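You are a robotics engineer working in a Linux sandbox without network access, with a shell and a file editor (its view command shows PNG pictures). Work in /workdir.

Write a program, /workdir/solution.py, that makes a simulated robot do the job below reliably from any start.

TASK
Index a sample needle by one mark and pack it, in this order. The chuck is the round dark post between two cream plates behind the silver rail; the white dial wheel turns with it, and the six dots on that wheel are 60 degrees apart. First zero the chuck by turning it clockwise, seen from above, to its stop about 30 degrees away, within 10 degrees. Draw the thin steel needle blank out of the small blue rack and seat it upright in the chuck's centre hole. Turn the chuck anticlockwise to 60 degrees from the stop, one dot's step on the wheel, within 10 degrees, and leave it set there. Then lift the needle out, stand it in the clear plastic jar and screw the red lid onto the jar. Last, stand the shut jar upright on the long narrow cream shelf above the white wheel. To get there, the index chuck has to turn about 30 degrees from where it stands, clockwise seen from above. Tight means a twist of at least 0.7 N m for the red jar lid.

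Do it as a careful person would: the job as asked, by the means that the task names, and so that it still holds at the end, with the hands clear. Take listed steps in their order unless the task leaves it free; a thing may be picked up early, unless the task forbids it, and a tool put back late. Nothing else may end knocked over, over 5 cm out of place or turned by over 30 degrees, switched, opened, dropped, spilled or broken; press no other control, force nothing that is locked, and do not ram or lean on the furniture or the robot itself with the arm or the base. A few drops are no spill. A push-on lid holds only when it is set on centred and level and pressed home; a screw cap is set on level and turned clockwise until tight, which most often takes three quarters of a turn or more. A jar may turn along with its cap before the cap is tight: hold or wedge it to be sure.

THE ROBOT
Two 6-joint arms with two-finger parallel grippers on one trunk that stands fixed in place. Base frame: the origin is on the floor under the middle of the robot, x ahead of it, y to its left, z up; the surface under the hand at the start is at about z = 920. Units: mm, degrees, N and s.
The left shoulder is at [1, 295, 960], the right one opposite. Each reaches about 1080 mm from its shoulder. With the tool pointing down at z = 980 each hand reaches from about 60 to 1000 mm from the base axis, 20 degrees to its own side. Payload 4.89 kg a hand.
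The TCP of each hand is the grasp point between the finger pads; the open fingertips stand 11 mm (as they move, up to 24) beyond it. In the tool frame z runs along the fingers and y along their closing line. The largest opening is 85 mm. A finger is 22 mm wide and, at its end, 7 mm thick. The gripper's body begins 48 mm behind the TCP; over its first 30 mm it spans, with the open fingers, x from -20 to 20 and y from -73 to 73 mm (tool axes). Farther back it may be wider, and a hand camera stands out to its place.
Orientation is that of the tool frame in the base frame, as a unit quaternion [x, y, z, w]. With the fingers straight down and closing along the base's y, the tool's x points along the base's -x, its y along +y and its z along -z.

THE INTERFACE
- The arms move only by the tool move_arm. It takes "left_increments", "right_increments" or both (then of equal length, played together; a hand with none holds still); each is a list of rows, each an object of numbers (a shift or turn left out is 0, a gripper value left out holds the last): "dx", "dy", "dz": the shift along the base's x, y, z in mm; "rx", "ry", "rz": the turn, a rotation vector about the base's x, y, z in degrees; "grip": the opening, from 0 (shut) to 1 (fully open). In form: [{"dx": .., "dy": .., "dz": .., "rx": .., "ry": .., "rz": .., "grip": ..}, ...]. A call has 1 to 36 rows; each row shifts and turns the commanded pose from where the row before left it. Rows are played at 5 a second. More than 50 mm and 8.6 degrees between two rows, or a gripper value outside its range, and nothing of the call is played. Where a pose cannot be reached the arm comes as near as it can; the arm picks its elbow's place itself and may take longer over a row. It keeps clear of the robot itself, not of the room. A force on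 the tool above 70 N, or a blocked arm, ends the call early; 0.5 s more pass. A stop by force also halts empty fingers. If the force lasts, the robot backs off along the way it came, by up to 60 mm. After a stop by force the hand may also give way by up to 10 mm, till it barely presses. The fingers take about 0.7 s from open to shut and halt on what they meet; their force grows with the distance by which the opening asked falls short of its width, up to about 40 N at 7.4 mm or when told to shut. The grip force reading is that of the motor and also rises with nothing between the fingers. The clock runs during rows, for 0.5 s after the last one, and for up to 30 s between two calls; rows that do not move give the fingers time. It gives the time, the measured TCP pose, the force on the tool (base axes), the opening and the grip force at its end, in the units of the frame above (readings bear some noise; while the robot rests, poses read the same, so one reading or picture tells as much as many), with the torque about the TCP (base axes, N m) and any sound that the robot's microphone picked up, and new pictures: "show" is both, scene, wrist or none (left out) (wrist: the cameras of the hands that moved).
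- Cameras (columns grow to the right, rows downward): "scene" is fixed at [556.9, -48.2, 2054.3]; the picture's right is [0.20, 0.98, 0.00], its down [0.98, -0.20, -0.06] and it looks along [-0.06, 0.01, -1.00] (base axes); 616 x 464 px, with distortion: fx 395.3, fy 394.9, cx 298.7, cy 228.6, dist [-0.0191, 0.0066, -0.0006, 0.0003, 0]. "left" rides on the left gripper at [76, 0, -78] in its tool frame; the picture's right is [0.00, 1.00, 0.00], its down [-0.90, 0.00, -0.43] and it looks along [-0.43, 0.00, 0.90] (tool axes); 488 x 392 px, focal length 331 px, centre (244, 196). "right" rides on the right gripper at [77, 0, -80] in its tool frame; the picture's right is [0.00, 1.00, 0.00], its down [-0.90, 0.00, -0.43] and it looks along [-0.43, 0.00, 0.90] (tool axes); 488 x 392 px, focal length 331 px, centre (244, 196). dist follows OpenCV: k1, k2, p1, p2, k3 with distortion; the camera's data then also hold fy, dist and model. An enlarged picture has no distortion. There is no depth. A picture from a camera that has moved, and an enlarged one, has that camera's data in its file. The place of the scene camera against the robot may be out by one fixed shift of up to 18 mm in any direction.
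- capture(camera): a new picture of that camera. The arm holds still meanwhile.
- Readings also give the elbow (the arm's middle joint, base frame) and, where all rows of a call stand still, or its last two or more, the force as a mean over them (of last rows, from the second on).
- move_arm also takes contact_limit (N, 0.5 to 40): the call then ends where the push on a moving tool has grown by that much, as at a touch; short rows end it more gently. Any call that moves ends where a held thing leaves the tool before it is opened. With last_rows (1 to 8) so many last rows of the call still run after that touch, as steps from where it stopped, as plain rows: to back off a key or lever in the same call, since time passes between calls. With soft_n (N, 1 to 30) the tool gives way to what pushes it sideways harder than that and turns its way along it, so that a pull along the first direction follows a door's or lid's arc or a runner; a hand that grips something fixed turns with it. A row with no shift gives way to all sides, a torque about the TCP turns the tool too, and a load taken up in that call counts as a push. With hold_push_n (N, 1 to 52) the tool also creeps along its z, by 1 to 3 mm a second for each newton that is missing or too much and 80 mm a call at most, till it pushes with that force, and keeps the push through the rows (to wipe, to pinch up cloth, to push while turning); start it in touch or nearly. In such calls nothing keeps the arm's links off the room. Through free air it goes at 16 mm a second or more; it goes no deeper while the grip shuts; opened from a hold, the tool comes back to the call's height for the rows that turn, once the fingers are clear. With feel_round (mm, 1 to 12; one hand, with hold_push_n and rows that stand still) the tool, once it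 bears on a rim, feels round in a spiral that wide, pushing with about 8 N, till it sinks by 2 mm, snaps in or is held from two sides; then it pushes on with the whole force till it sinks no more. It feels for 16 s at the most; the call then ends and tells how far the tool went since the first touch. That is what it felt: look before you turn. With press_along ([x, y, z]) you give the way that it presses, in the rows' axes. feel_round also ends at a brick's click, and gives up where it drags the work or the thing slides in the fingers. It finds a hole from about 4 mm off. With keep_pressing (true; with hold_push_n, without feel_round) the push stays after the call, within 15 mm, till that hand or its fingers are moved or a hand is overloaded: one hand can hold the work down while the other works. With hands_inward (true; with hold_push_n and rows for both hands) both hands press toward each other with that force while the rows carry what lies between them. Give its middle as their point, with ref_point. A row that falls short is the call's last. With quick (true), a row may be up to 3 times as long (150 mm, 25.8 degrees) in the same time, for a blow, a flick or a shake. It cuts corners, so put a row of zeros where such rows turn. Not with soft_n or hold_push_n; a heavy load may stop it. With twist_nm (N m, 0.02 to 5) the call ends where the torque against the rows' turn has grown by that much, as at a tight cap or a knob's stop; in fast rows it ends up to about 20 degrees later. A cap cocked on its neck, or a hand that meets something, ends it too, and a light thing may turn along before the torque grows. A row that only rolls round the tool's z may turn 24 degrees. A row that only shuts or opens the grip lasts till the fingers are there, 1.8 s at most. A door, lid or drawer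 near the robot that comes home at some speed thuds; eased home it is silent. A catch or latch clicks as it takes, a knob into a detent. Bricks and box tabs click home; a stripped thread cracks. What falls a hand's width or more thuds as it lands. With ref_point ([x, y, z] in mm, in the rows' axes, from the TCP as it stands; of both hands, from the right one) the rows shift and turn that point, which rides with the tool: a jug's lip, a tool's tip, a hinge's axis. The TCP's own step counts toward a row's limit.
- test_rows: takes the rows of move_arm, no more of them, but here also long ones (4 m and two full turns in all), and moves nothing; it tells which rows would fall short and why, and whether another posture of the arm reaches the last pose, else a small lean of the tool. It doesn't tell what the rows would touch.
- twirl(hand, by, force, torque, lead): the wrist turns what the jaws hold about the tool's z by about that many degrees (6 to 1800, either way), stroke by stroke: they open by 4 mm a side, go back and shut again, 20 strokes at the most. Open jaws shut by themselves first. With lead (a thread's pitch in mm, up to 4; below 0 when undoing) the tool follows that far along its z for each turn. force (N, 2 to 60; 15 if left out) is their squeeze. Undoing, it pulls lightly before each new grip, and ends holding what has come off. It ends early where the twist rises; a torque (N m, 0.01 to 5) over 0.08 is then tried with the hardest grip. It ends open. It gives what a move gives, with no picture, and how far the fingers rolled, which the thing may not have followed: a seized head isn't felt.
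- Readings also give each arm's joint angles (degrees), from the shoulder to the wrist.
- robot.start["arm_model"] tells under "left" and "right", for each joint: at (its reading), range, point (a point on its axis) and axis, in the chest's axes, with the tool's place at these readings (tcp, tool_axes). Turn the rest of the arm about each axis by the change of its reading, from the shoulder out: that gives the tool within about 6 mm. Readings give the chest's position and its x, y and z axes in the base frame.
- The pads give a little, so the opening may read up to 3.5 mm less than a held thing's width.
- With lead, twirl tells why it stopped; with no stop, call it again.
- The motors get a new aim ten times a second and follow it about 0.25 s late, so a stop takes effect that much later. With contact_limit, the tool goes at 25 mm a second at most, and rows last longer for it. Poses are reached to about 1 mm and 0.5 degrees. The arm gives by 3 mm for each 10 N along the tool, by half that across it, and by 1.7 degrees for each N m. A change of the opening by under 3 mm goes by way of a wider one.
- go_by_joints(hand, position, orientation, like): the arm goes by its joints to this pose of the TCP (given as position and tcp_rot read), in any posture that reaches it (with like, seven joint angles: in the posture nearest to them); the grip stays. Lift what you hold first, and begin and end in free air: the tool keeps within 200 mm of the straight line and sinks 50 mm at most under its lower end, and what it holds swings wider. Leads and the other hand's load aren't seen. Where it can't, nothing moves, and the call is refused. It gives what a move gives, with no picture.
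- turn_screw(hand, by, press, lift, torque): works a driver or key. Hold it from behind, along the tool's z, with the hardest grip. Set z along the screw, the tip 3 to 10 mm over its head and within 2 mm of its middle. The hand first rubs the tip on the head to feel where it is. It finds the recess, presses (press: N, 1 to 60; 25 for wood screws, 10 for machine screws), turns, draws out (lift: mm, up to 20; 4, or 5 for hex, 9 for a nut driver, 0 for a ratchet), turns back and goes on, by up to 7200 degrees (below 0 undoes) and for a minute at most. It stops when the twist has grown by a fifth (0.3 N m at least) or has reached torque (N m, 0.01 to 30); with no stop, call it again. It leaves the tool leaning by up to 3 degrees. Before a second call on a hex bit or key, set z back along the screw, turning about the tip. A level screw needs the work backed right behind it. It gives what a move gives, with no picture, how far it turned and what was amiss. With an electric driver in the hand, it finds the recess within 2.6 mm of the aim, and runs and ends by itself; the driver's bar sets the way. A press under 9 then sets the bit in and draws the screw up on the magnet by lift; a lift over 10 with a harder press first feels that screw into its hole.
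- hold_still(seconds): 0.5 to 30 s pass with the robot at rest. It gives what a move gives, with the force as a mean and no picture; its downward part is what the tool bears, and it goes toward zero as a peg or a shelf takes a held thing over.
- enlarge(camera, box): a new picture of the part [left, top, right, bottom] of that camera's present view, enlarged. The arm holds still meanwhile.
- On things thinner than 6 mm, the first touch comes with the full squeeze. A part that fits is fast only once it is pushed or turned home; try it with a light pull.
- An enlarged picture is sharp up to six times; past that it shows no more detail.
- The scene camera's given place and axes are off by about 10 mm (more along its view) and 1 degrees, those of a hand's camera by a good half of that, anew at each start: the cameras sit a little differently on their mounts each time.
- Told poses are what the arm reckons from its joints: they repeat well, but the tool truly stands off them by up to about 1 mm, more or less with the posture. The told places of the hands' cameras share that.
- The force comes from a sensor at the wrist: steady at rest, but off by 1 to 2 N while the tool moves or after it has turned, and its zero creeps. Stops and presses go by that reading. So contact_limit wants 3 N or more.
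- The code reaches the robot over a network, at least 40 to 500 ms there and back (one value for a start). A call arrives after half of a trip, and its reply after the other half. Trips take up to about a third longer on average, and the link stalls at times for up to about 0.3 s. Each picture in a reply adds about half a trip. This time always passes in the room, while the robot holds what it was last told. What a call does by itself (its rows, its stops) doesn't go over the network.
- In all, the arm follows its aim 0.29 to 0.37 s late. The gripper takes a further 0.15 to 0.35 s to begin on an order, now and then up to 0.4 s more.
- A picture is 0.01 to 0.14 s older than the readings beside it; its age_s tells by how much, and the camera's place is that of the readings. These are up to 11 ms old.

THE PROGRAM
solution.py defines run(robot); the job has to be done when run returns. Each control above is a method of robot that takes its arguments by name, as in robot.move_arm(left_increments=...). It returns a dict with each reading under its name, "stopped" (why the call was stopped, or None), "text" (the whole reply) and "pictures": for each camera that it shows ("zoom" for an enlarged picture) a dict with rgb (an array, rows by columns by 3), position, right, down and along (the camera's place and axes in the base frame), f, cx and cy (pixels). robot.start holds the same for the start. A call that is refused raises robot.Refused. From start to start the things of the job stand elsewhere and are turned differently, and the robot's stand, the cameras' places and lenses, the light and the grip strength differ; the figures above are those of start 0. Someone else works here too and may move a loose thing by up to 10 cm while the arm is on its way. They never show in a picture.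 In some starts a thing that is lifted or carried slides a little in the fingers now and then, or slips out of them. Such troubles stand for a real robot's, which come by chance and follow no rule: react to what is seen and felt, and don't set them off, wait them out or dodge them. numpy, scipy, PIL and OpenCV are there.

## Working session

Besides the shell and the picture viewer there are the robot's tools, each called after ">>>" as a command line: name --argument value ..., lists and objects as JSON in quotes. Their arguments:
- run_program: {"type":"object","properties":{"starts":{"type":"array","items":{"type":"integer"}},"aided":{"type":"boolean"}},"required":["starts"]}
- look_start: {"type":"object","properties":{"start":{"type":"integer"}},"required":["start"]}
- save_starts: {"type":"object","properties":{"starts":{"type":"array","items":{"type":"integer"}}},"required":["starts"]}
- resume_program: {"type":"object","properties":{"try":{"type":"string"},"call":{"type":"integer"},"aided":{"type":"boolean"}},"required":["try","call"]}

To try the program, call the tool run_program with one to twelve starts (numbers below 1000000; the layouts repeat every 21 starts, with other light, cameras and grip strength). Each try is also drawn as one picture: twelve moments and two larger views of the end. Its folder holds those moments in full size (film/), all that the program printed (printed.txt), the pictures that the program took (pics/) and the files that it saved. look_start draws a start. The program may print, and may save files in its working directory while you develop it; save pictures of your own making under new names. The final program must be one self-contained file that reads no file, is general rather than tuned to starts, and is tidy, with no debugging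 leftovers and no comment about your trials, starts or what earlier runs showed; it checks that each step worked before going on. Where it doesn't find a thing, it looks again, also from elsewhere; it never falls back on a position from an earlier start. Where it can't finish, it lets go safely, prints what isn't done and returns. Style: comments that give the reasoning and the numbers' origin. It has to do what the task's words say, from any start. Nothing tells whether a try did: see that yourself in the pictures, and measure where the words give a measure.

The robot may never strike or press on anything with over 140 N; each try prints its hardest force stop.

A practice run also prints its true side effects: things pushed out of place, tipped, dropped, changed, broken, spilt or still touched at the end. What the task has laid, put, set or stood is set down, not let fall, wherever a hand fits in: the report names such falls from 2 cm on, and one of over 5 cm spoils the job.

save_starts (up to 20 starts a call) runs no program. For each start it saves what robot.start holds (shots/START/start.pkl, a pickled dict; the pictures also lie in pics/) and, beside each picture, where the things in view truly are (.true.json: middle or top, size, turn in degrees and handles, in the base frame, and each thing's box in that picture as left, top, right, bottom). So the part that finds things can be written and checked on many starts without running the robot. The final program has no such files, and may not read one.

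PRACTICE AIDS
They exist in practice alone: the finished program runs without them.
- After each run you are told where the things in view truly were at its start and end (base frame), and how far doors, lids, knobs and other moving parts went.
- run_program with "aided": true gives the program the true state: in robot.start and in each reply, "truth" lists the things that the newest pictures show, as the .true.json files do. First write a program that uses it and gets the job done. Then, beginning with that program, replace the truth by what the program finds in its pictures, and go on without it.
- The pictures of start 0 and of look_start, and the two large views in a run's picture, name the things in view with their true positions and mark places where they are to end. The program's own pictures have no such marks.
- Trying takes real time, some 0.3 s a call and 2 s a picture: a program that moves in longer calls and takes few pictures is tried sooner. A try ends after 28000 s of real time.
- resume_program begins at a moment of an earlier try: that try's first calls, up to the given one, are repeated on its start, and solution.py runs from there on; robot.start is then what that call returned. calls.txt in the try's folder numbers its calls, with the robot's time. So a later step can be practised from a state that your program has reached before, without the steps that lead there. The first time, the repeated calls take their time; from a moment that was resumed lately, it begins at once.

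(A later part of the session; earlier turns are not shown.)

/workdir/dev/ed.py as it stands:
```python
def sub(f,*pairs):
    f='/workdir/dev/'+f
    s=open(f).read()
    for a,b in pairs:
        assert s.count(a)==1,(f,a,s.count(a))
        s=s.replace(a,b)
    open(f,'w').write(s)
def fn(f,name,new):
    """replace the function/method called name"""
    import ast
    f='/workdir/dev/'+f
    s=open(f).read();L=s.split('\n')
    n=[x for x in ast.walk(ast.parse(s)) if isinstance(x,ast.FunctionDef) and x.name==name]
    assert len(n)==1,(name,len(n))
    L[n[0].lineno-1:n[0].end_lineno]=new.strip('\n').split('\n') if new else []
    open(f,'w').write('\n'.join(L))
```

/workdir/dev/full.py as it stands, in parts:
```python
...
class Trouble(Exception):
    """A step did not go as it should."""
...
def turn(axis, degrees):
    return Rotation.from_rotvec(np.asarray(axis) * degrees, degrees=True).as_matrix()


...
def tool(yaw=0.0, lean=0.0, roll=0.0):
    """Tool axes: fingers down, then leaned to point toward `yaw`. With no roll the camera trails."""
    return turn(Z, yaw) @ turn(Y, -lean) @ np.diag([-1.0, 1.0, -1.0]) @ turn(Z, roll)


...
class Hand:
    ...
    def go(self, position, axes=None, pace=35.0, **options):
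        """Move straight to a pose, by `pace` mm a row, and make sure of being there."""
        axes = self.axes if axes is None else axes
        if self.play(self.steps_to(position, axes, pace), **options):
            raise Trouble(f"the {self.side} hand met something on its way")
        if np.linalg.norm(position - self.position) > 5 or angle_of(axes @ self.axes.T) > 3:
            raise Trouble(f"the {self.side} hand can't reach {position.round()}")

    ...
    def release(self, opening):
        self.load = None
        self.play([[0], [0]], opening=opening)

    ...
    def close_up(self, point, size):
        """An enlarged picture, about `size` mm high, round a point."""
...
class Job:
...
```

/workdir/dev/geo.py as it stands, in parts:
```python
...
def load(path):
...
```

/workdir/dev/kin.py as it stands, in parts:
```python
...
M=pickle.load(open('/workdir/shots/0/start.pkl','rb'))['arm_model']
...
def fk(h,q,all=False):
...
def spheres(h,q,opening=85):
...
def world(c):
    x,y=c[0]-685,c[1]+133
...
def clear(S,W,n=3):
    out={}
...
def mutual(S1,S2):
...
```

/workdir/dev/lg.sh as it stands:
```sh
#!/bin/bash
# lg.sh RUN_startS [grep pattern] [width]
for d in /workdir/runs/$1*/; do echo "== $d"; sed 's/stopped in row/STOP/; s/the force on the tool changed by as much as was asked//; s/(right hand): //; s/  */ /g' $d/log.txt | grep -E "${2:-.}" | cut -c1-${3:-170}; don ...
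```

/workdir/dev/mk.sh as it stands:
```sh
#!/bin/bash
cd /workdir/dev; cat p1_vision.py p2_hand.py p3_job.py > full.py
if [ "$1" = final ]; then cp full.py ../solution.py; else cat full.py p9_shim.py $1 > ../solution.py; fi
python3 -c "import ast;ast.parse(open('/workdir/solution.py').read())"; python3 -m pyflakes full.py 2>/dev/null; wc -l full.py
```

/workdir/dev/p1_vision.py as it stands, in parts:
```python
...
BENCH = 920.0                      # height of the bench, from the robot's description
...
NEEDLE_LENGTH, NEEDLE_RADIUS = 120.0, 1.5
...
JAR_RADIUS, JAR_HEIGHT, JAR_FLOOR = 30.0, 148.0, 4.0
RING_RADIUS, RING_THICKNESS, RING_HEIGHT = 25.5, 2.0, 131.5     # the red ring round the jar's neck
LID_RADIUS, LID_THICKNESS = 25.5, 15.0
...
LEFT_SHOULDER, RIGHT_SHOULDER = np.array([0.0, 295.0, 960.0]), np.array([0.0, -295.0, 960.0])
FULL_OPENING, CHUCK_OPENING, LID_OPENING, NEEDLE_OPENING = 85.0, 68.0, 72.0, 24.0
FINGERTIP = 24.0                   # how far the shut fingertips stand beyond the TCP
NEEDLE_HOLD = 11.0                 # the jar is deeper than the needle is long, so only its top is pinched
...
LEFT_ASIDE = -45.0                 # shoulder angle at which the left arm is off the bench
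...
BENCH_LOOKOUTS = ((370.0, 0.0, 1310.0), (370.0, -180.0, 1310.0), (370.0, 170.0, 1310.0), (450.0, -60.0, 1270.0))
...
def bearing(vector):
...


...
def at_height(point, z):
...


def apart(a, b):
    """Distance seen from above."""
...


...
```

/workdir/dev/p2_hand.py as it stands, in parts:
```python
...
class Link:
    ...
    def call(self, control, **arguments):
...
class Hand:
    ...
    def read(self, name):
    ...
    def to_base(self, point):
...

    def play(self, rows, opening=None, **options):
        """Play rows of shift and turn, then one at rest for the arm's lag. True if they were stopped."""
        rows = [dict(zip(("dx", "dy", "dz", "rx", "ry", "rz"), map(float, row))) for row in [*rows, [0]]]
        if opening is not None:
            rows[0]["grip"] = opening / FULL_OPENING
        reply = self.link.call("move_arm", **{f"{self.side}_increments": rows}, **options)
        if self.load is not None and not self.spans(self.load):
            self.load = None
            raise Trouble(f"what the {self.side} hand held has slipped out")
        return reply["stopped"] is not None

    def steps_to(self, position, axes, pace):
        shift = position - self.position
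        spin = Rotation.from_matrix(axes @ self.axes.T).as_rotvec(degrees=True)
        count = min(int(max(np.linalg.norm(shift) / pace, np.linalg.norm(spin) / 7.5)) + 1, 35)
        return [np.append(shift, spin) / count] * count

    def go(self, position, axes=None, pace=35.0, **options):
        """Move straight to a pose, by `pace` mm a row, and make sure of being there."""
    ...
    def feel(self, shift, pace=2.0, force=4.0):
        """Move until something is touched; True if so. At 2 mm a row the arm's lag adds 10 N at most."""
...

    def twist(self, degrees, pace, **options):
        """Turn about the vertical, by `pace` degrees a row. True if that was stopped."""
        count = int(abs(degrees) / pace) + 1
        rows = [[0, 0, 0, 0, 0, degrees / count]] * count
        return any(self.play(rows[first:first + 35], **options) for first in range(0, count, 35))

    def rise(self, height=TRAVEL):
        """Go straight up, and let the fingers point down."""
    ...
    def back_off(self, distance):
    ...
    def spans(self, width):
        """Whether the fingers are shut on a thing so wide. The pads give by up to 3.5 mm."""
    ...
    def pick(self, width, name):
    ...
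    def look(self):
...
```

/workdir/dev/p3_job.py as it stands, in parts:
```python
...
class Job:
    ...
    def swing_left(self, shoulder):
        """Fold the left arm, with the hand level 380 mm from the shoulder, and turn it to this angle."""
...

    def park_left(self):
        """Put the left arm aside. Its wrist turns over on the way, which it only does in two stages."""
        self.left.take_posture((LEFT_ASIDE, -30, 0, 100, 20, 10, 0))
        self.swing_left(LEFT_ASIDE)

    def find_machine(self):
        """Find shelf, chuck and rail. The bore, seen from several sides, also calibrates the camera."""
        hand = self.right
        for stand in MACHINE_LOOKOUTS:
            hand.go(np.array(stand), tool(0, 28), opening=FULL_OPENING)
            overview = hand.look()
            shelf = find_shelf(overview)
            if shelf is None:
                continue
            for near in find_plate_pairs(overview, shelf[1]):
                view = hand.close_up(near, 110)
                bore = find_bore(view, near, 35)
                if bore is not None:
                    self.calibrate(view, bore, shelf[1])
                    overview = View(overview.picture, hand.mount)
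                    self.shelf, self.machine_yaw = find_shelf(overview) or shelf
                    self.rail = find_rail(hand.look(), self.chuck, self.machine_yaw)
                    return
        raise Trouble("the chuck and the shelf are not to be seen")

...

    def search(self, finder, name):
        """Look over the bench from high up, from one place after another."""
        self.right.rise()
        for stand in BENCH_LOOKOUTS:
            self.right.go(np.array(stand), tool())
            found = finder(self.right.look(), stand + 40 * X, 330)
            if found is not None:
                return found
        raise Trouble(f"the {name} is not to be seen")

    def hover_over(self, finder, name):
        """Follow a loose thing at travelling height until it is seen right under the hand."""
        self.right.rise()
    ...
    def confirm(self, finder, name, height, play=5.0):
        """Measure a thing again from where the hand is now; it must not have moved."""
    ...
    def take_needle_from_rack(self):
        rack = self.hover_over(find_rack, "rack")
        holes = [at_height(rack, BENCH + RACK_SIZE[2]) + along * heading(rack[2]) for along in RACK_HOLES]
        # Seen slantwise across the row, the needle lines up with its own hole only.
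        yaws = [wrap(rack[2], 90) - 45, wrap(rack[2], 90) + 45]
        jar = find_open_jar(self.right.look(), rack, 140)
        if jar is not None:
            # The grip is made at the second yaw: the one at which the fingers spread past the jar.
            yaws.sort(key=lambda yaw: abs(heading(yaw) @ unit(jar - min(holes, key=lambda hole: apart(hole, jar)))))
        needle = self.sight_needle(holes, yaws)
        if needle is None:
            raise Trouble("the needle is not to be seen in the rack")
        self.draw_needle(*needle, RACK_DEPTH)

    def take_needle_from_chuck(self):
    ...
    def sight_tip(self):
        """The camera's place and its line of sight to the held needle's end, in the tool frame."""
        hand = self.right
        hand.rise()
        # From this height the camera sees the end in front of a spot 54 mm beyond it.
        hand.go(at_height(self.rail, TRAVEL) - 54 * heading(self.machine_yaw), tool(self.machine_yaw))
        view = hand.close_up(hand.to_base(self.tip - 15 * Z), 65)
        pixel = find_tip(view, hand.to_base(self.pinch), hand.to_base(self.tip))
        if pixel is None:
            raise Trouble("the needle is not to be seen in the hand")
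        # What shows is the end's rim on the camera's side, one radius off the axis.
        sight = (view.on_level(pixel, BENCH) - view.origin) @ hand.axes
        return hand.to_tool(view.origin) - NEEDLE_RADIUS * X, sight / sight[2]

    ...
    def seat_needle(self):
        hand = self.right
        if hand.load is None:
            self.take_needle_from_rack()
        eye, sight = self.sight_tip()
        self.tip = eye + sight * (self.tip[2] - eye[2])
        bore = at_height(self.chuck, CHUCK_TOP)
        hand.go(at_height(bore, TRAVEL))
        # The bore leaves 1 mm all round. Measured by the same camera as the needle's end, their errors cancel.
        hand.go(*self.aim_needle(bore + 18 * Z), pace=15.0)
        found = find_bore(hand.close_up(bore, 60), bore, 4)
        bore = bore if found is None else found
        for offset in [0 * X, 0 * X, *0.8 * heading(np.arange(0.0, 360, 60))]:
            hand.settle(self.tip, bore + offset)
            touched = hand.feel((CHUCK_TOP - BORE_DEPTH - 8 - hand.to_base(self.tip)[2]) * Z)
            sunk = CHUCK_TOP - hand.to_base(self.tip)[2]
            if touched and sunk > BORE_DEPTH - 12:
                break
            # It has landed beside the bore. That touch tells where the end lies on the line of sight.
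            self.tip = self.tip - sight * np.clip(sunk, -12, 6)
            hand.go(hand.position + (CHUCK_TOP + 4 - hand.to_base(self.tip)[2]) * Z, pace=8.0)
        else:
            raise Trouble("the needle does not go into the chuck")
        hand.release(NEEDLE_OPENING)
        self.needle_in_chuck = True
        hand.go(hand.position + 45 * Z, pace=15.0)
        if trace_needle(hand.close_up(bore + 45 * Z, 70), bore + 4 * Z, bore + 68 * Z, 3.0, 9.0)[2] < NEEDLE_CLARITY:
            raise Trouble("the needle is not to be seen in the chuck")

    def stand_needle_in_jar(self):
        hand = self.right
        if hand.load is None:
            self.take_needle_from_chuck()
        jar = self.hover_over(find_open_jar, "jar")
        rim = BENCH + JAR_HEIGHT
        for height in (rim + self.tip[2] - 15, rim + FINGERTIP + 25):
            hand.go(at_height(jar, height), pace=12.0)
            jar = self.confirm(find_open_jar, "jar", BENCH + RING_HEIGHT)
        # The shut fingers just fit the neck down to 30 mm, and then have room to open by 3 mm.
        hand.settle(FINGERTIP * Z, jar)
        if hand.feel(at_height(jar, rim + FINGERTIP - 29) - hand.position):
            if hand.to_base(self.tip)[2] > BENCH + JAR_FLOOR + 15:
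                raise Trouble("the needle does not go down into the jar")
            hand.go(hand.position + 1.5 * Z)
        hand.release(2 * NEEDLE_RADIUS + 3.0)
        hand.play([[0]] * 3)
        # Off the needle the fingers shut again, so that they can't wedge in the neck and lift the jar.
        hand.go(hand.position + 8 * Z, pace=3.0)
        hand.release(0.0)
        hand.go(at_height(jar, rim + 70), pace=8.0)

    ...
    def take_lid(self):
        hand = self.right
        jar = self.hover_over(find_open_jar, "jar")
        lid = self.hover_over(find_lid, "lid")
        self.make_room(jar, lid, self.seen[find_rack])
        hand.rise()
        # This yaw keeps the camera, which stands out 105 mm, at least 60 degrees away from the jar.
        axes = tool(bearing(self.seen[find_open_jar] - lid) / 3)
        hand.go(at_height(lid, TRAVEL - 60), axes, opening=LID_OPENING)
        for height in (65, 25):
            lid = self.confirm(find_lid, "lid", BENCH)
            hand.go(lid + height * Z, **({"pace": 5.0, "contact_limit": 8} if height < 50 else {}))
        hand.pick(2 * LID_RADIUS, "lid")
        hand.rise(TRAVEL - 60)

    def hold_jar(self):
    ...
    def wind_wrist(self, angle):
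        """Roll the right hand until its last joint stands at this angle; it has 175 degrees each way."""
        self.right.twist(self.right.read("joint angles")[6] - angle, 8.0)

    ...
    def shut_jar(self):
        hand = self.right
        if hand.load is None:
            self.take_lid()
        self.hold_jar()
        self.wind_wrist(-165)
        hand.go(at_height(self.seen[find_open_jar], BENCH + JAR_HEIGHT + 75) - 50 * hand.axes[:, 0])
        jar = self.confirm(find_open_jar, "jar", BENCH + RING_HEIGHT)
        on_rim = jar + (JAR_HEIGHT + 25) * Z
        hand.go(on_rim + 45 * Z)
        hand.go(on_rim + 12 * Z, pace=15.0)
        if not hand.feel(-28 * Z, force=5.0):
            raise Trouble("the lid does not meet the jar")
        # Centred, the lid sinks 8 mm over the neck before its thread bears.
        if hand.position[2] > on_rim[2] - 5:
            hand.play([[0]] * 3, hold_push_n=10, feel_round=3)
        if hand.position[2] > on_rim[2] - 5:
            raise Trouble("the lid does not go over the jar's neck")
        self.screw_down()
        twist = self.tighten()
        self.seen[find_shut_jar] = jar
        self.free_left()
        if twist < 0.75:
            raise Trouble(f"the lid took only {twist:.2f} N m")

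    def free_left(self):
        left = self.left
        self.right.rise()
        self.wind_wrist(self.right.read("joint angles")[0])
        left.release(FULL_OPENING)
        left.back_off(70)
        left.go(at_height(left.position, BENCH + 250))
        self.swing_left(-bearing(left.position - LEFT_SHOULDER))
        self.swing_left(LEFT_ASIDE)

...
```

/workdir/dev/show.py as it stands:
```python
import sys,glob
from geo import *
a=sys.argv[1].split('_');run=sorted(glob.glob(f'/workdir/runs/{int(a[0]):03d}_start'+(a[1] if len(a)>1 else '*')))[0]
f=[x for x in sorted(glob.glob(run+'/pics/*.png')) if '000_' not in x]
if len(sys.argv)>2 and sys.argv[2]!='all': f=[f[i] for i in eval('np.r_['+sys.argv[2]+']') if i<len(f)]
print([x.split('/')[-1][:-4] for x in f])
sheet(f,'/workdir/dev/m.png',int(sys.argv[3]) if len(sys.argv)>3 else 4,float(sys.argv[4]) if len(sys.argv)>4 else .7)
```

>>> resume_program --try "020_start2005" --call 80 --aided true

```text
start 2005: the program crashed; ended at 167 s after 8 calls; force stops 0; side effects: none; picture: runs/022_start2005/film.png
truly, at the start (base frame, mm): index chuck middle [685.0, -133.0, 1006.0], turned to 30.0 degrees (shut 0.0, open 240.0); needle blank middle [366.0, 206.0, 986.0], turned -90.0 degrees; index chuck bore top [685.0, -133.0, 1000.0], turned -60.0 degrees; needle jar middle [433.0, 55.0, 994.0], turned 176.0 degrees; narrow feed shelf top [800.0, 10.0, 1078.0], turned -90.0 degrees; blue needle rack middle [400.0, 208.0, 942.0], turned 0.0 degrees; red jar lid middle [380.0, -150.0, 927.0], turned -90.0 degrees; banded card pack middle [402.0, 345.0, 957.0], turned -90.0 degrees; card holder middle [400.0, 345.0, 950.0], turned -90.0 degrees; needle pallet middle [711.0, -322.0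, 1196.0], turned -90.0 degrees; needle pallet middle [710.0, -321.0, 1176.0], turned -90.0 degrees; needle pallet middle [711.0, -323.0, 1155.0], turned -89.0 degrees; needle pallet middle [710.0, -322.0, 1135.0], turned -90.0 degrees; needle pallet middle [711.0, -321.0, 1114.0], turned -91.0 degrees; white index wheel middle [654.0, 68.0, 975.0], turned to 30.0 degrees (shut 0.0, open 240.0); needle pallet middle [710.0, -323.0, 1094.0], turned -90.0 degrees
truly, at the end (base frame, mm): index chuck middle [685.0, -133.0, 1006.0], turned to 60.2 degrees (shut 0.0, open 240.0); needle blank middle [498.0, -111.0, 922.0], turned 17.0 degrees; index chuck bore top [685.0, -133.0, 1000.0], turned -30.0 degrees; narrow feed shelf top [800.0, 10.0, 1078.0], turned -90.0 degrees; needle pallet middle [711.0, -322.0, 1196.0], turned -90.0 degrees; needle pallet middle [710.0, -321.0, 1176.0], turned -90.0 degrees; needle pallet middle [711.0, -323.0, 1155.0], turned -89.0 degrees; needle pallet middle [710.0, -322.0, 1135.0], turned -90.0 degrees; needle pallet middle [711.0, -321.0, 1114.0], turned -91.0 degrees; needle pallet middle [710.0, -323.0, 1094.0], turned -90.0 degrees; needle pallet middle [711.0, -322.0, 1073.0], turned -90.0 degrees; needle pallet middle [710.0, -321.0, 1053.0], turned -90.0 degrees; white index wheel middle [654.0, 68.0, 975.0], turned to 60.2 degrees (shut 0.0, open 240.0); needle pallet middle [711.0, -323.0, 1033.0], turned -90.0 degrees; needle pallet middle [710.0, -322.0, 1012.0], turned -90.0 degrees; needle pallet middle [711.0, -321.0, 992.0], turned -90.0 degrees
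truly, parts that move: index chuck turns from 0 (shut) to 240 (open) degrees: 30 at the start, 0.4 to 60.2 on the way, 60.2 at the end; white index wheel turns from 0 (shut) to 240 (open) degrees: 30 at the start, 0.4 to 60.2 on the way, 60.2 at the end
a [ 686.2 -132.8 1178. ] 3.2 33.7 None [(array([-0.2,  0.7, 73. ]), 0)]
b [ 685.7 -133.1 1230.2] 3.2 34.1 None [(array([-0.3,  0.9, 73.2]), 0)]
c [ 607.1  -99.9 1250.8] 0.0 30.8 thud [(array([ 97. ,  -0.9, 313.2]), 104)]
Traceback (most recent call last):
  File "solution.py", line 1083, in run
    try: _run(Proxy())
         ~~~~^^^^^^^^^
  File "solution.py", line 1094, in _run
    h.go(p,tool());T('c')
    ~~~~^^^^^^^^^^
  File "solution.py", line 446, in go
    raise Trouble(f"the {self.side} hand met something on its way")
<run_path>.Trouble: the right hand met something on its way
```

```bash
cd /workdir/dev && cat ../runs/020_start5009/log.txt ../runs/020_start5009/calls.txt | cut -c1-200; python3 - <<'EOF'
import pickle,numpy as np
from kin import *
np.set_printoptions(precision=0,suppress=True,linewidth=200)
for s in range(21):
    d=pickle.load(open(f'/workdir/shots/{s}/start.pkl','rb'))
    print(s,np.array(d['left_position']),np.array(d['left_joint angles']),np.array(d['right_position']),np.array(d['right_joint angles']))
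print(M['left']['range'])
for q in [(-45,-30,0,100,20,10,0),(-45,-46,0,118,-12,-90,0),(-45,-40,0,125,-10,-90,0)]:
    P,T=fk('left',q);print(q,P,(T[:,2]*100),T[:,0]*100)
EOF
```

```text
!!! TROUBLE the robot refused go_by_joints: it found no way there; nothing moved
2 1.6s wind_wrist>twist r [ 470.5 -396.1 1278.2] F[ 0.1 -0.1 -0.1] Mz 0.0 o85.0 j6 -16  
3 3.2s free_left>release l [ 386.1 37.6 1317.4] F[ 0. 0. -0.3] Mz 0.0 o85.0 j6 34  
4 5.1s get_clear>free_left l [ 386.2 37.8 1387.6] F[-0.1 0.6 -0.4] Mz -0.01 o85.0 j6 34  
5 7.7s get_clear>free_left l [ 385.9 37.7 1169.9] F[0.4 0.1 0.3] Mz -0.02 o85.0 j6 34  
!!! TROUBLE the robot refused go_by_joints: it found no way there; nothing moved
real 9
1 1.6 s move_arm
2 3.2 s move_arm
3 5.1 s move_arm
4 7.7 s move_arm
0 [ 367.  126. 1279.] [25. -9.  0. 78. 69. 90. 25.] [ 332. -200. 1309.] [ 16. -17.   0.  79.  62.  90.  16.]
1 [ 357.  152. 1278.] [ 22. -12.   0.  80.  68.  90.  22.] [ 352. -163. 1278.] [ 21. -13.   0.  81.  68.  90.  21.]
2 [ 374.  104. 1277.] [28. -6.  0. 75. 69. 90. 28.] [ 376. -290. 1364.] [ -1. -14.   0.  67.  54.  90.  -1.]
3 [ 383.   60. 1278.] [32. -0.  0. 70. 70. 90. 32.] [ 410. -237. 1278.] [  8. -12.   0.  81.  68.  90.   8.]
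4 [ 371.  113. 1278.] [27. -7.  0. 76. 69. 90. 27.] [ 354. -158. 1326.] [ 22. -10.   0.  71.  61.  90.  22.]
5 [ 380.   81. 1298.] [30. -2.  0. 68. 67. 90. 30.] [ 432. -358. 1278.] [-11. -15.   0.  83.  68.  90. -11.]
6 [ 377.   91. 1278.] [29. -4.  0. 74. 70. 90. 29.] [ 339. -189. 1353.] [ 18. -12.   0.  68.  56.  90.  18.]
7 [ 377.   92. 1278.] [29. -4.  0. 74. 70. 90. 29.] [ 317. -224. 1313.] [ 13. -20.   0.  80.  60.  90.  13.]
8 [ 378.   90. 1278.] [29. -4.  0. 74. 70. 90. 29.] [ 348. -171. 1349.] [ 20. -10.   0.  67.  57.  90.  20.]
9 [ 416.  226. 1277.] [  9. -11.   0.  80.  69.  90.   9.] [ 362. -140. 1329.] [24. -7.  0. 68. 61. 90. 24.]
10 [ 363.  140. 1304.] [24. -9.  0. 74. 65. 90. 24.] [ 356. -151. 1278.] [ 23. -12.   0.  80.  68.  90.  22.]
11 [ 384.   61. 1307.] [32.  1.  0. 64. 65. 90. 32.] [ 373. -292. 1318.] [ -1. -18.   0.  78.  60.  90.  -1.]
12 [ 378.   88. 1278.] [29. -4.  0. 74. 70. 90. 29.] [ 350. -169. 1308.] [ 20. -12.   0.  76.  64.  90.  20.]
13 [ 360.  146. 1278.] [ 23. -11.   0.  80.  69.  90.  23.] [ 334. -199. 1315.] [ 16. -16.   0.  77.  61.  90.  17.]
14 [ 380.   76. 1278.] [30. -2.  0. 72. 70. 90. 30.] [ 456. -326. 1279.] [ -6. -11.   0.  80.  69.  90.  -6.]
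15 [ 371.  112. 1315.] [27. -5.  0. 68. 64. 90. 27.] [ 328. -206. 1326.] [ 16. -16.   0.  76.  59.  90.  15.]
16 [ 386.   36. 1330.] [34.  6.  0. 55. 61. 90. 34.] [ 355. -314. 1302.] [ -6. -22.   0.  83.  61.  90.  -6.]
17 [ 381.   72. 1320.] [31.  0.  0. 63. 63. 90. 31.] [ 326. -211. 1345.] [ 15. -16.   0.  72.  56.  90.  15.]
18 [ 381.   74. 1278.] [31. -2.  0. 72. 70. 90. 31.] [ 324. -212. 1356.] [ 15. -15.   0.  70.  54.  90.  15.]
19 [ 371.  114. 1324.] [27. -4.  0. 67. 62. 90. 27.] [ 363. -137. 1330.] [24. -7.  0. 68. 61. 90. 24.]
20 [ 369.  121. 1278.] [26. -8.  0. 77. 69. 90. 26.] [ 368. -122. 1307.] [26. -6.  0. 71. 65. 90. 26.]
[[-170.0, 170.0], [-95.0, 112.0], [0.0, 0.0], [2.0, 164.0], [-66.0, 273.0], [-170.0, 170.0], [-175.0, 175.0]]
(-45, -30, 0, 100, 20, 10, 0) [ 456.  290. 1358.] [ 60. -79. -11.] [-45. -45.  77.]
(-45, -46, 0, 118, -12, -90, 0) [ 380.  550. 1302.] [70. 70. 10.] [-7. -7. 99.]
(-45, -40, 0, 125, -10, -90, 0) [ 402.  572. 1199.] [70. 70. -9.] [  6.   6. 100.]
```

```bash
cd /workdir/dev && python3 - <<'EOF'
from ed import *
fn('p2_hand.py','take_posture','''
    def pose_at(self, joints):
        """The tool's pose at these joint angles, by the arm's model."""
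        start = self.link.robot.start
        model = start["arm_model"][self.side]
        position, axes = np.array(model["tcp"]), np.transpose(model["tool_axes"])
        for angle, at, point, axis in reversed(list(zip(joints, model["at"], model["point"], model["axis"]))):
            bend = turn(axis, angle - at)
            position, axes = point + bend @ (position - point), bend @ axes
        chest = np.transpose(start["chest axes"])
        return start["chest position"] + chest @ position, chest @ axes

    def take_posture(self, joints):
        """Move all joints evenly to these angles, so that the whole arm's way is known beforehand."""
        now = self.read("joint angles")
        poses = [self.pose_at(between) for between in np.linspace(now, joints, int(abs(joints - now).max() / 4.5) + 2)]
        rows = [np.append(there - here, Rotation.from_matrix(after @ before.T).as_rotvec(degrees=True))
                for (here, before), (there, after) in zip(poses, poses[1:])]
        if self.play(rows) or abs(self.read("joint angles") - joints).max() > 15:
            raise Trouble(f"the {self.side} arm did not come to its posture")
''')
EOF
cat > x1.py <<'EOF'

def _run(robot):
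    j=Job(robot);h=j.left
    for q in [(-45,-30,0,100,20,30,0),(-45,-40,0,112,0,-30,0),(-45,-46,0,118,-12,-90,0),(35,-46,0,118,-12,-90,0),(-45,-46,0,118,-12,-90,0)]:
        try: h.take_posture(q)
        except Trouble as t: print(t)
        print(h.link.readings['t'],h.read('joint angles'),h.position)
EOF
./mk.sh x1.py; python3 - <<'EOF'
import pickle,numpy as np,sys
sys.path.insert(0,'/workdir/dev')
from kin import *
W=world((685,-183))
for s in (0,9,16):
    d=pickle.load(open(f'/workdir/shots/{s}/start.pkl','rb'))
    Q=[d['left_joint angles'],(-45,-30,0,100,20,30,0),(-45,-40,0,112,0,-30,0),(-45,-46,0,118,-12,-90,0),(45,-46,0,118,-12,-90,0)]
    for a,b in list(zip(Q,Q[1:]))+[(Q[0],Q[3])]:
        qs=np.linspace(a,b,12)
        print(s,min((clear(spheres('left',q),W,1)[0] for q in qs),key=lambda x:x[1]),min(mutual(spheres('left',q)[::3],spheres('right',d['right_joint angles'])[::3]) for q in qs))
EOF
```

```text
1015 full.py
0 ('table/upper', 51) (180, 'finger', 'finger')
0 ('table/upper', 51) (355, 'upper', 'upper')
0 ('table/upper', 51) (330, 'upper', 'upper')
0 ('table/upper', 51) (244, 'finger', 'finger')
0 ('table/upper', 51) (166, 'finger', 'finger')
9 ('table/upper', 51) (225, 'finger', 'finger')
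9 ('table/upper', 51) (302, 'finger', 'finger')
9 ('table/upper', 51) (330, 'upper', 'upper')
9 ('table/upper', 51) (210, 'finger', 'finger')
9 ('table/upper', 51) (158, 'finger', 'finger')
16 ('table/upper', 51) (206, 'finger', 'finger')
16 ('table/upper', 51) (317, 'upper', 'upper')
16 ('table/upper', 51) (300, 'elbow', 'upper')
16 ('table/upper', 51) (300, 'elbow', 'upper')
16 ('table/upper', 51) (206, 'finger', 'finger')
```

>>> run_program --starts '[5009,16]' --aided true

```text
start 5009: the program ran to its end; ended at 22 s after 5 calls; force stops 0; side effects: none; picture: runs/023_start5009/film.png
truly, at the start (base frame, mm): index chuck middle [685.0, -133.0, 1006.0], turned to 30.0 degrees (shut 0.0, open 240.0); needle blank middle [440.0, 149.0, 986.0], turned -90.0 degrees; index chuck bore top [685.0, -133.0, 1000.0], turned -60.0 degrees; needle jar middle [401.0, -229.0, 994.0], turned 21.0 degrees; narrow feed shelf top [800.0, 10.0, 1078.0], turned -90.0 degrees; needle pallet middle [711.0, -322.0, 1196.0], turned -90.0 degrees; needle pallet middle [710.0, -321.0, 1176.0], turned -91.0 degrees; needle pallet middle [711.0, -323.0, 1155.0], turned -90.0 degrees; needle pallet middle [710.0, -322.0, 1135.0], turned -90.0 degrees; needle pallet middle [711.0, -321.0, 1114.0], turned -91.0 degrees; needle pallet middle [710.0, -323.0, 1094.0], turned -90.0 degrees; needle pallet middle [711.0, -322.0, 1073.0], turned -90.0 degrees; needle pallet middle [710.0, -321.0, 1053.0], turned -91.0 degrees; needle pallet middle [711.0, -323.0, 1033.0], turned -90.0 degrees; needle pallet middle [710.0, -322.0, 1012.0], turned -90.0 degrees; needle pallet middle [711.0, -321.0, 992.0], turned -91.0 degrees
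truly, at the end (base frame, mm): index chuck middle [685.0, -133.0, 1006.0], turned to 30.0 degrees (shut 0.0, open 240.0); needle blank middle [440.0, 149.0, 986.0], turned -90.0 degrees; index chuck bore top [685.0, -133.0, 1000.0], turned -60.0 degrees; needle jar middle [401.0, -229.0, 994.0], turned 21.0 degrees; narrow feed shelf top [800.0, 10.0, 1078.0], turned -90.0 degrees; needle pallet middle [711.0, -322.0, 1196.0], turned -90.0 degrees; needle pallet middle [710.0, -321.0, 1176.0], turned -91.0 degrees; needle pallet middle [711.0, -323.0, 1155.0], turned -90.0 degrees; needle pallet middle [710.0, -322.0, 1135.0], turned -90.0 degrees; needle pallet middle [711.0, -321.0, 1114.0], turned -91.0 degrees; needle pallet middle [710.0, -323.0, 1094.0], turned -90.0 degrees; needle pallet middle [711.0, -322.0, 1073.0], turned -90.0 degrees; needle pallet middle [710.0, -321.0, 1053.0], turned -91.0 degrees; needle pallet middle [711.0, -323.0, 1033.0], turned -90.0 degrees; needle pallet middle [710.0, -322.0, 1012.0], turned -90.0 degrees; needle pallet middle [711.0, -321.0, 992.0], turned -91.0 degrees
truly, parts that move: index chuck turns from 0 (shut) to 240 (open) degrees: 30 at the start, 30 to 30 on the way, 30 at the end
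4.7 [-45.2 -29.9   0.   99.8  19.9  30.2  -0.1] [ 393.1  268.2 1308.3]
8.6 [-44.9 -40.1   0.  112.1   0.3 -30.    0.2] [ 476.4  350.1 1349.2]
12.6 [-44.6 -45.8   0.  118.  -11.8 -90.4   0.2] [ 380.1  550.2 1302.2]
17.4 [ 35.5 -45.8   0.  117.8 -12.2 -90.7  -0.2] [ 243.7  128.2 1302.1]
22.2 [-45.9 -46.4   0.  118.3 -11.9 -88.9   0.2] [ 379.7  550.4 1302. ]

start 16: the program ran to its end; ended at 22 s after 5 calls; force stops 0; side effects: none; picture: runs/023_start16/film.png
truly, at the start (base frame, mm): index chuck middle [685.0, -183.0, 1006.0], turned to 30.0 degrees (shut 0.0, open 240.0); needle blank middle [366.0, 141.0, 986.0], turned -90.0 degrees; index chuck bore top [685.0, -183.0, 1000.0], turned -60.0 degrees; needle jar middle [462.0, -142.0, 994.0], turned -65.0 degrees; narrow feed shelf top [800.0, -40.0, 1078.0], turned -90.0 degrees; needle pallet middle [711.0, -372.0, 1196.0], turned -90.0 degrees; needle pallet middle [710.0, -371.0, 1176.0], turned -91.0 degrees; red jar lid middle [380.0, -200.0, 927.0], turned -90.0 degrees; needle pallet middle [710.0, -372.0, 1135.0], turned -90.0 degrees; blue needle rack middle [400.0, 143.0, 942.0], turned 0.0 degrees; needle pallet middle [711.0, -371.0, 1114.0], turned -91.0 degrees; needle pallet middle [710.0, -373.0, 1094.0], turned -90.0 degrees; needle pallet middle [711.0, -372.0, 1073.0], turned -90.0 degrees; needle pallet middle [710.0, -371.0, 1053.0], turned -91.0 degrees; white index wheel middle [654.0, 18.0, 975.0], turned to 30.0 degrees (shut 0.0, open 240.0)
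truly, at the end (base frame, mm): index chuck middle [685.0, -183.0, 1006.0], turned to 30.0 degrees (shut 0.0, open 240.0); needle blank middle [366.0, 141.0, 986.0], turned -90.0 degrees; index chuck bore top [685.0, -183.0, 1000.0], turned -60.0 degrees; needle jar middle [462.0, -142.0, 994.0], turned -65.0 degrees; narrow feed shelf top [800.0, -40.0, 1078.0], turned -90.0 degrees; needle pallet middle [711.0, -372.0, 1196.0], turned -90.0 degrees; needle pallet middle [710.0, -371.0, 1176.0], turned -91.0 degrees; red jar lid middle [380.0, -200.0, 927.0], turned -90.0 degrees; needle pallet middle [710.0, -372.0, 1135.0], turned -90.0 degrees; needle pallet middle [711.0, -371.0, 1114.0], turned -91.0 degrees; needle pallet middle [710.0, -373.0, 1094.0], turned -90.0 degrees; needle pallet middle [711.0, -372.0, 1073.0], turned -90.0 degrees; banded card pack middle [402.0, 295.0, 957.0], turned -90.0 degrees; needle pallet middle [710.0, -371.0, 1053.0], turned -91.0 degrees; card holder middle [400.0, 295.0, 950.0], turned -90.0 degrees
truly, parts that move: index chuck turns from 0 (shut) to 240 (open) degrees: 30 at the start, 30 to 30 on the way, 30 at the end; white index wheel turns from 0 (shut) to 240 (open) degrees: 30 at the start, 30 to 30 on the way, 30 at the end
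4.6 [-45.  -30.1   0.   99.9  20.2  30.2   0.2] [ 392.7  267.3 1308. ]
8.7 [-44.8 -40.1   0.  112.3   0.5 -30.3   0.3] [ 476.7  350.7 1349.1]
12.6 [-44.9 -45.9   0.  117.7 -12.3 -90.   -0.2] [ 380.1  550.  1302.7]
17.2 [ 35.9 -45.7   0.  118.  -11.9 -91.4   0.3] [ 243.8  128.5 1301.5]
21.9 [-46.  -46.4   0.  118.2 -12.  -88.7  -0.2] [ 380.2  550.7 1302.7]
```

```bash
cd /workdir/dev && cat ../runs/022_start2005/calls.txt | tail -4; cat > x1.py <<'EOF'

RESUME=('020_start2005',82)
def _run(robot):
    j=Job(robot);h=j.right;h.load=None
    h.release(85.)
    n=np.array([294,42,921.5])
    for p,y in (((400,0,1230),0),((340,40,1130),0),((330,40,1130),60),((320,40,1030),0)):
        h.go(np.array(p,float),tool(y));r=robot.capture(camera='right');h.close_up(n,160)
    print([t for t in r['truth'] if t['name']=='needle blank'])
EOF
./mk.sh x1.py
```

```text
85 162.9 s capture
86 164.9 s move_arm
87 165.5 s capture
88 166.7 s move_arm
1015 full.py
```

>>> resume_program --try "020_start2005" --call 82 --aided true

```text
start 2005: the program ran to its end; ended at 182 s after 15 calls; force stops 0; side effects: none; picture: runs/024_start2005/film.png
truly, at the start (base frame, mm): index chuck middle [685.0, -133.0, 1006.0], turned to 30.0 degrees (shut 0.0, open 240.0); needle blank middle [366.0, 206.0, 986.0], turned -90.0 degrees; index chuck bore top [685.0, -133.0, 1000.0], turned -60.0 degrees; needle jar middle [433.0, 55.0, 994.0], turned 176.0 degrees; narrow feed shelf top [800.0, 10.0, 1078.0], turned -90.0 degrees; blue needle rack middle [400.0, 208.0, 942.0], turned 0.0 degrees; red jar lid middle [380.0, -150.0, 927.0], turned -90.0 degrees; banded card pack middle [402.0, 345.0, 957.0], turned -90.0 degrees; card holder middle [400.0, 345.0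, 950.0], turned -90.0 degrees; needle pallet middle [711.0, -322.0, 1196.0], turned -90.0 degrees; needle pallet middle [710.0, -321.0, 1176.0], turned -90.0 degrees; needle pallet middle [711.0, -323.0, 1155.0], turned -89.0 degrees; needle pallet middle [710.0, -322.0, 1135.0], turned -90.0 degrees; needle pallet middle [711.0, -321.0, 1114.0], turned -91.0 degrees; white index wheel middle [654.0, 68.0, 975.0], turned to 30.0 degrees (shut 0.0, open 240.0); needle pallet middle [710.0, -323.0, 1094.0], turned -90.0 degrees
truly, at the end (base frame, mm): index chuck middle [685.0, -133.0, 1006.0], turned to 60.2 degrees (shut 0.0, open 240.0); needle blank middle [414.0, -52.0, 922.0], turned -141.0 degrees; index chuck bore top [685.0, -133.0, 1000.0], turned -30.0 degrees; needle jar middle [433.0, 55.0, 994.0], turned 176.0 degrees; narrow feed shelf top [800.0, 10.0, 1078.0], turned -90.0 degrees; blue needle rack middle [400.0, 208.0, 942.0], turned 0.0 degrees; red jar lid middle [380.0, -150.0, 927.0], turned -90.0 degrees; banded card pack middle [402.0, 345.0, 957.0], turned -90.0 degrees; card holder middle [400.0, 345.0, 950.0], turned -90.0 degrees; white index wheel middle [654.0, 68.0, 975.0], turned to 60.2 degrees (shut 0.0, open 240.0)
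truly, parts that move: index chuck turns from 0 (shut) to 240 (open) degrees: 30 at the start, 30 to 60.2 on the way, 60.2 at the end; white index wheel turns from 0 (shut) to 240 (open) degrees: 30 at the start, 30 to 60.2 on the way, 60.2 at the end
[{'name': 'needle blank', 'centre': [414.0, -52.0, 922.0], 'size': [3.0, 3.0, 120.0], 'yaw': -141.0, 'tilt': 90, 'foot_top_z': [920.0, 923.0]}]
```

```bash
cd /workdir/dev && python3 show.py 24 -8:0 4 0.8
```

```text
['112_right', '113_zoom', '115_right', '116_zoom', '119_right', '120_zoom', '122_right', '123_zoom']
```

View /workdir/dev/m.png

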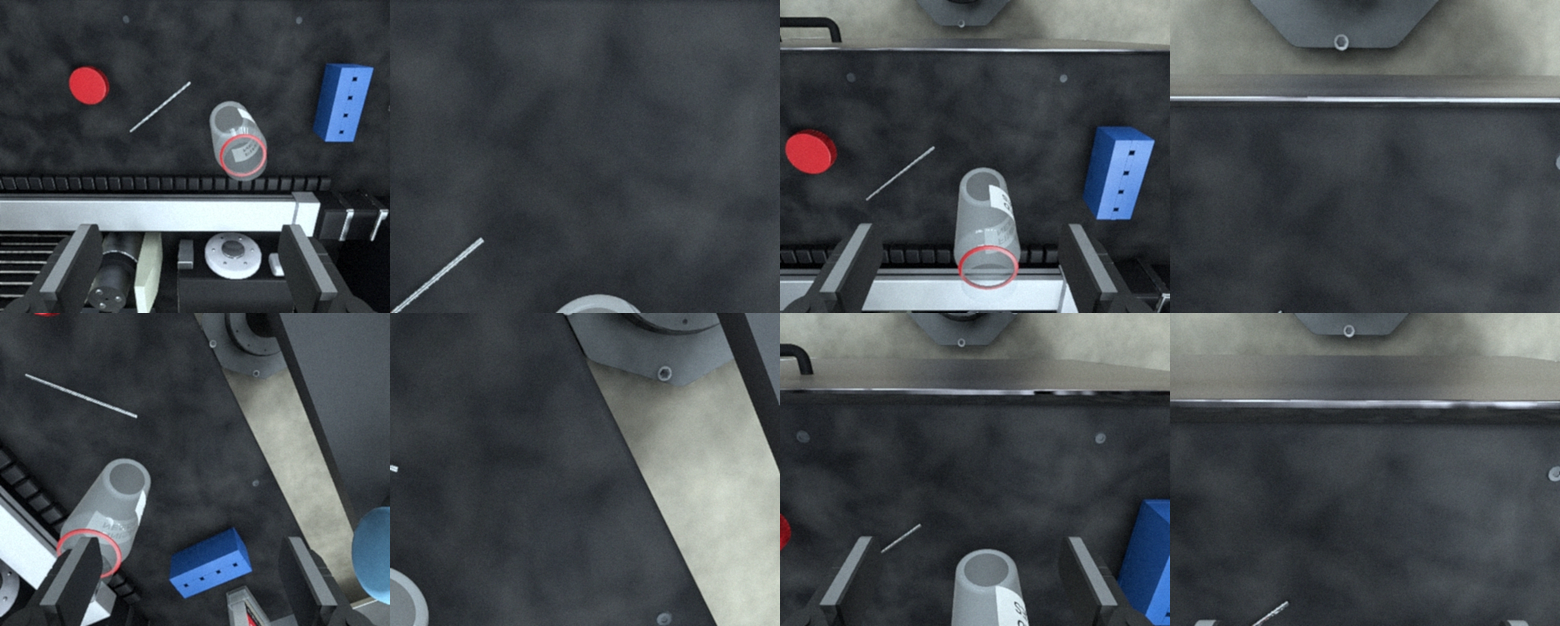

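```bash
cd /workdir/dev && ./lg.sh 020 "seat_needle>feel|find_tip|shut_jar>feel|sank|tighten [01]" 150
```

```text
== /workdir/runs/020_start1004/
 find_tip [251.5 152.5] 
50 98.8s seat_needle>feel r [ 683.1 -134.2 1132.7] F[-0.1 -0.7 0.2] Mz -0.01 o3.2 j6 13 STOP 34 
134 265.1s shut_jar>feel r [ 482.2 -77.3 1092.9] F[ 0.5 -0.5 1.1] Mz 0.0 o49.9 j6 -162 STOP 10 
135 273.4s shut_jar r [ 487. -76.7 1084.7] F[-0.2 -0.7 1.6] Mz 0.0 o49.9 j6 -163 STOP 4 it sank and bears again, or is held from two sides {'the right
 = tighten 1.08
== /workdir/runs/020_start2005/
 find_tip [252.3 144.9] 
50 97.8s seat_needle>feel r [ 684.7 -132. 1132.2] F[0.7 0.3 1.2] Mz -0.01 o3.2 j6 15 STOP 32 
== /workdir/runs/020_start3006/
 find_tip [242.3 162.1] 
47 97.3s seat_needle>feel r [ 685.3 -183.1 1131.9] F[ 0. -0.2 1.1] Mz 0.03 o3.2 j6 8 STOP 31 
124 260.2s shut_jar>feel r [ 332.6 -27.6 1076.4] F[-0.2 0.2 0.1] Mz 0.01 o50.0 j6 -162 
== /workdir/runs/020_start4008/
 find_tip [243.5 158. ] 
50 90.0s seat_needle>feel r [ 735.7 -183.9 1131.8] F[0.2 0. 1. ] Mz 0.0 o3.2 j6 8 STOP 32 
123 225.6s shut_jar>feel r [ 399.7 15.2 1093.2] F[0.1 0.2 1.5] Mz 0.02 o50.4 j6 -162 STOP 9 
124 232.1s shut_jar r [ 397.9 14.4 1084.5] F[ 0. -0.2 1.5] Mz 0.02 o50.4 j6 -162 STOP 4 it sank and bears again, or is held from two sides {'the right
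 = tighten 0.98
== /workdir/runs/020_start5009/
== /workdir/runs/020_start6010/
 find_tip [241.3 157.6] 
46 78.2s seat_needle>feel r [ 685.1 -133.3 1132. ] F[-0.2 0.5 0.5] Mz 0.01 o3.1 j6 13 STOP 32 
123 208.5s shut_jar>feel r [ 430. -13.1 1092.4] F[-0.2 -0.1 0.8] Mz 0.01 o50.9 j6 -162 STOP 10 
124 212.9s shut_jar r [ 431.4 -11.7 1084.2] F[-0.8 -0.1 0.7] Mz -0.02 o50.9 j6 -162 STOP 4 it sank and bears again, or is held from two sides {'the ri
 = tighten 0.94
```

```bash
cd /workdir/dev && python3 - <<'EOF'
from ed import *
fn('p2_hand.py','play','''
    def play(self, rows, opening=None, **options):
        """Play rows of shift and turn, then one at rest for the arm's lag. True if they were stopped."""
        rows = [dict(zip(("dx", "dy", "dz", "rx", "ry", "rz"), map(float, row))) for row in [*rows, [0]]]
        if opening is not None:
            rows[0]["grip"] = opening / FULL_OPENING
        for first in range(0, len(rows), MOST_ROWS):
            reply = self.link.call("move_arm", **{f"{self.side}_increments": rows[first:first + MOST_ROWS]}, **options)
            if self.load is not None and not self.spans(self.load):
                self.load = None
                raise Trouble(f"what the {self.side} hand held has slipped out")
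            if reply["stopped"] is not None:
                return True
        return False
''')
fn('p2_hand.py','steps_to','''
    def steps_to(self, position, axes, pace):
        shift = position - self.position
        spin = Rotation.from_matrix(axes @ self.axes.T).as_rotvec(degrees=True)
        count = int(max(np.linalg.norm(shift) / pace, np.linalg.norm(spin) / 7.5)) + 1
        return [np.append(shift, spin) / count] * count
''')
fn('p2_hand.py','twist','''
    def twist(self, degrees, pace, **options):
        """Turn about the vertical, by `pace` degrees a row. True if that was stopped."""
        count = int(abs(degrees) / pace) + 1
        return self.play([[0, 0, 0, 0, 0, degrees / count]] * count, **options)
''')
fn('p2_hand.py','settle','''
    def settle(self, point, target, play):
        """Bring a point of the tool frame plumb over a target. The joints stick within about 0.4 mm."""
        for _ in range(4):
            if apart(self.to_base(point), target) > play:
                self.play([0.8 * at_height(target - self.to_base(point), 0)])
''')
sub('p1_vision.py',('FINGERTIP = 24.0 ','MOST_ROWS = 36\nFINGERTIP = 24.0 '))
fn('p3_job.py','park_left','''
    def park_left(self):
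        """Take the left hand off the jar, if it is there, and swing the arm off the bench."""
        left = self.left
        if left.position[2] < BENCH + 200:
            left.release(FULL_OPENING)
            left.back_off(70)
            left.go(at_height(left.to_base(-20 * Z), BENCH + 250))
        if left.position[2] < BENCH + 300:
            self.swing_left(-bearing(left.position - LEFT_SHOULDER))
        if left.read("joint angles")[0] > LEFT_ASIDE + 10:
            self.swing_left(LEFT_ASIDE)
''')
fn('p3_job.py','free_left','''
    def clear_hands(self):
        self.right.rise()
        self.wind_wrist(self.right.read("joint angles")[0])
        self.park_left()
''')
fn('p3_job.py','stand_needle_in_jar','''
    def stand_needle_in_jar(self):
        hand = self.right
        if hand.load is None:
            self.take_needle_from_chuck()
        jar = self.hover_over(find_open_jar, "jar")
        rim = BENCH + JAR_HEIGHT
        hand.go(at_height(jar, rim + FINGERTIP + 20), pace=20.0)
        jar = self.confirm(find_open_jar, "jar", BENCH + RING_HEIGHT)
        # The shut fingers just fit the neck down to 30 mm, and then have room to open by 3 mm.
        if hand.feel(at_height(jar, rim + FINGERTIP - 29) - hand.position, pace=4.0):
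            if hand.to_base(self.tip)[2] > BENCH + JAR_FLOOR + 15:
                raise Trouble("the needle does not go down into the jar")
            hand.go(hand.position + 1.5 * Z)
        hand.release(2 * NEEDLE_RADIUS + 3.0)
        hand.play([[0]] * 3)
        # Off the needle the fingers shut again, so that they can't wedge in the neck and lift the jar.
        hand.go(hand.position + 8 * Z, pace=3.0)
        hand.release(0.0)
        hand.go(at_height(jar, rim + 70), pace=8.0)
''')
fn('p3_job.py','search','''
    def search(self, finder, name):
        """Look over the bench from high up, from one place after another."""
        self.right.rise()
        for stand in BENCH_LOOKOUTS:
            self.right.go(np.array(stand), tool())
            found = finder(self.right.look(), stand + 40 * X, 330)
            if found is not None:
                self.seen[finder] = found
                return found
        raise Trouble(f"the {name} is not to be seen")
''')
sub('p3_job.py',('hand.settle(self.tip, bore + offset)','hand.settle(self.tip, bore + offset, 0.4)'),
('''        rack = self.hover_over(find_rack, "rack")
''','''        self.search(find_open_jar, "jar")
        rack = self.hover_over(find_rack, "rack")
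'''),
('        self.free_left()\n        if twist','        self.clear_hands()\n        if twist'),
('''        hand.rise()
        if self.left.read("joint angles")[0] > LEFT_ASIDE + 10:
            self.free_left()
''','''        self.clear_hands()
'''),
('self.right.twist(self.right.read("joint angles")[6] - angle, 8.0)','self.right.twist(self.right.read("joint angles")[6] - angle, 8.0)'),
('''        if not hand.feel(-28 * Z, force=5.0):
            raise Trouble("the lid does not meet the jar")
        # Centred, the lid sinks 8 mm over the neck before its thread bears.
        if hand.position[2] > on_rim[2] - 5:
            hand.play([[0]] * 3, hold_push_n=10, feel_round=3)
        if hand.position[2] > on_rim[2] - 5:
            raise Trouble("the lid does not go over the jar's neck")
''','''        hand.look()
        if not hand.feel(-50 * Z, force=5.0):
            raise Trouble("the lid does not meet the jar")
        hand.look()
        # Centred, the lid sinks 8 mm over the neck before its thread bears.
        hand.play([[0]] * 3, hold_push_n=10, feel_round=3)
        hand.look()
'''),
('''        hand.pick(2 * LID_RADIUS, "lid")
''','''        hand.pick(2 * LID_RADIUS, "lid")
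        hand.look()
'''),
('''        hand.go(on_rim + 45 * Z)
''','''        hand.look()
        hand.go(on_rim + 45 * Z)
'''))
EOF
./mk.sh; python3 - <<'EOF'
import pickle,numpy as np,sys
sys.path.insert(0,'/workdir/dev')
from kin import *
W=world((685,-183));del W['table']
for s in range(0,21,4):
    d=pickle.load(open(f'/workdir/shots/{s}/start.pkl','rb'))
    qs=np.linspace(d['left_joint angles'],(-45,-46,0,118,-12,-90,0),16)
    print(s,min((clear(spheres('left',q),W,1)[0] for q in qs),key=lambda x:x[1]))
print([(s,s%21) for s in (1004,2005,3006,4008,5009,6010)])
EOF
```

```text
1020 full.py
0 ('hopper/finger', 73)
4 ('hopper/finger', 72)
8 ('hopper/finger', 72)
12 ('hopper/finger', 72)
16 ('hopper/finger', 77)
20 ('hopper/finger', 72)
[(1004, 17), (2005, 10), (3006, 3), (4008, 18), (5009, 11), (6010, 4)]
```

```bash
cd /workdir/dev && python3 - <<'EOF'
from ed import *
sub('p3_job.py',('left.go(at_height(left.to_base(-20 * Z), BENCH + 250))','left.go(at_height(left.position, BENCH + 250))'))
EOF
./mk.sh
```

```text
1020 full.py
```

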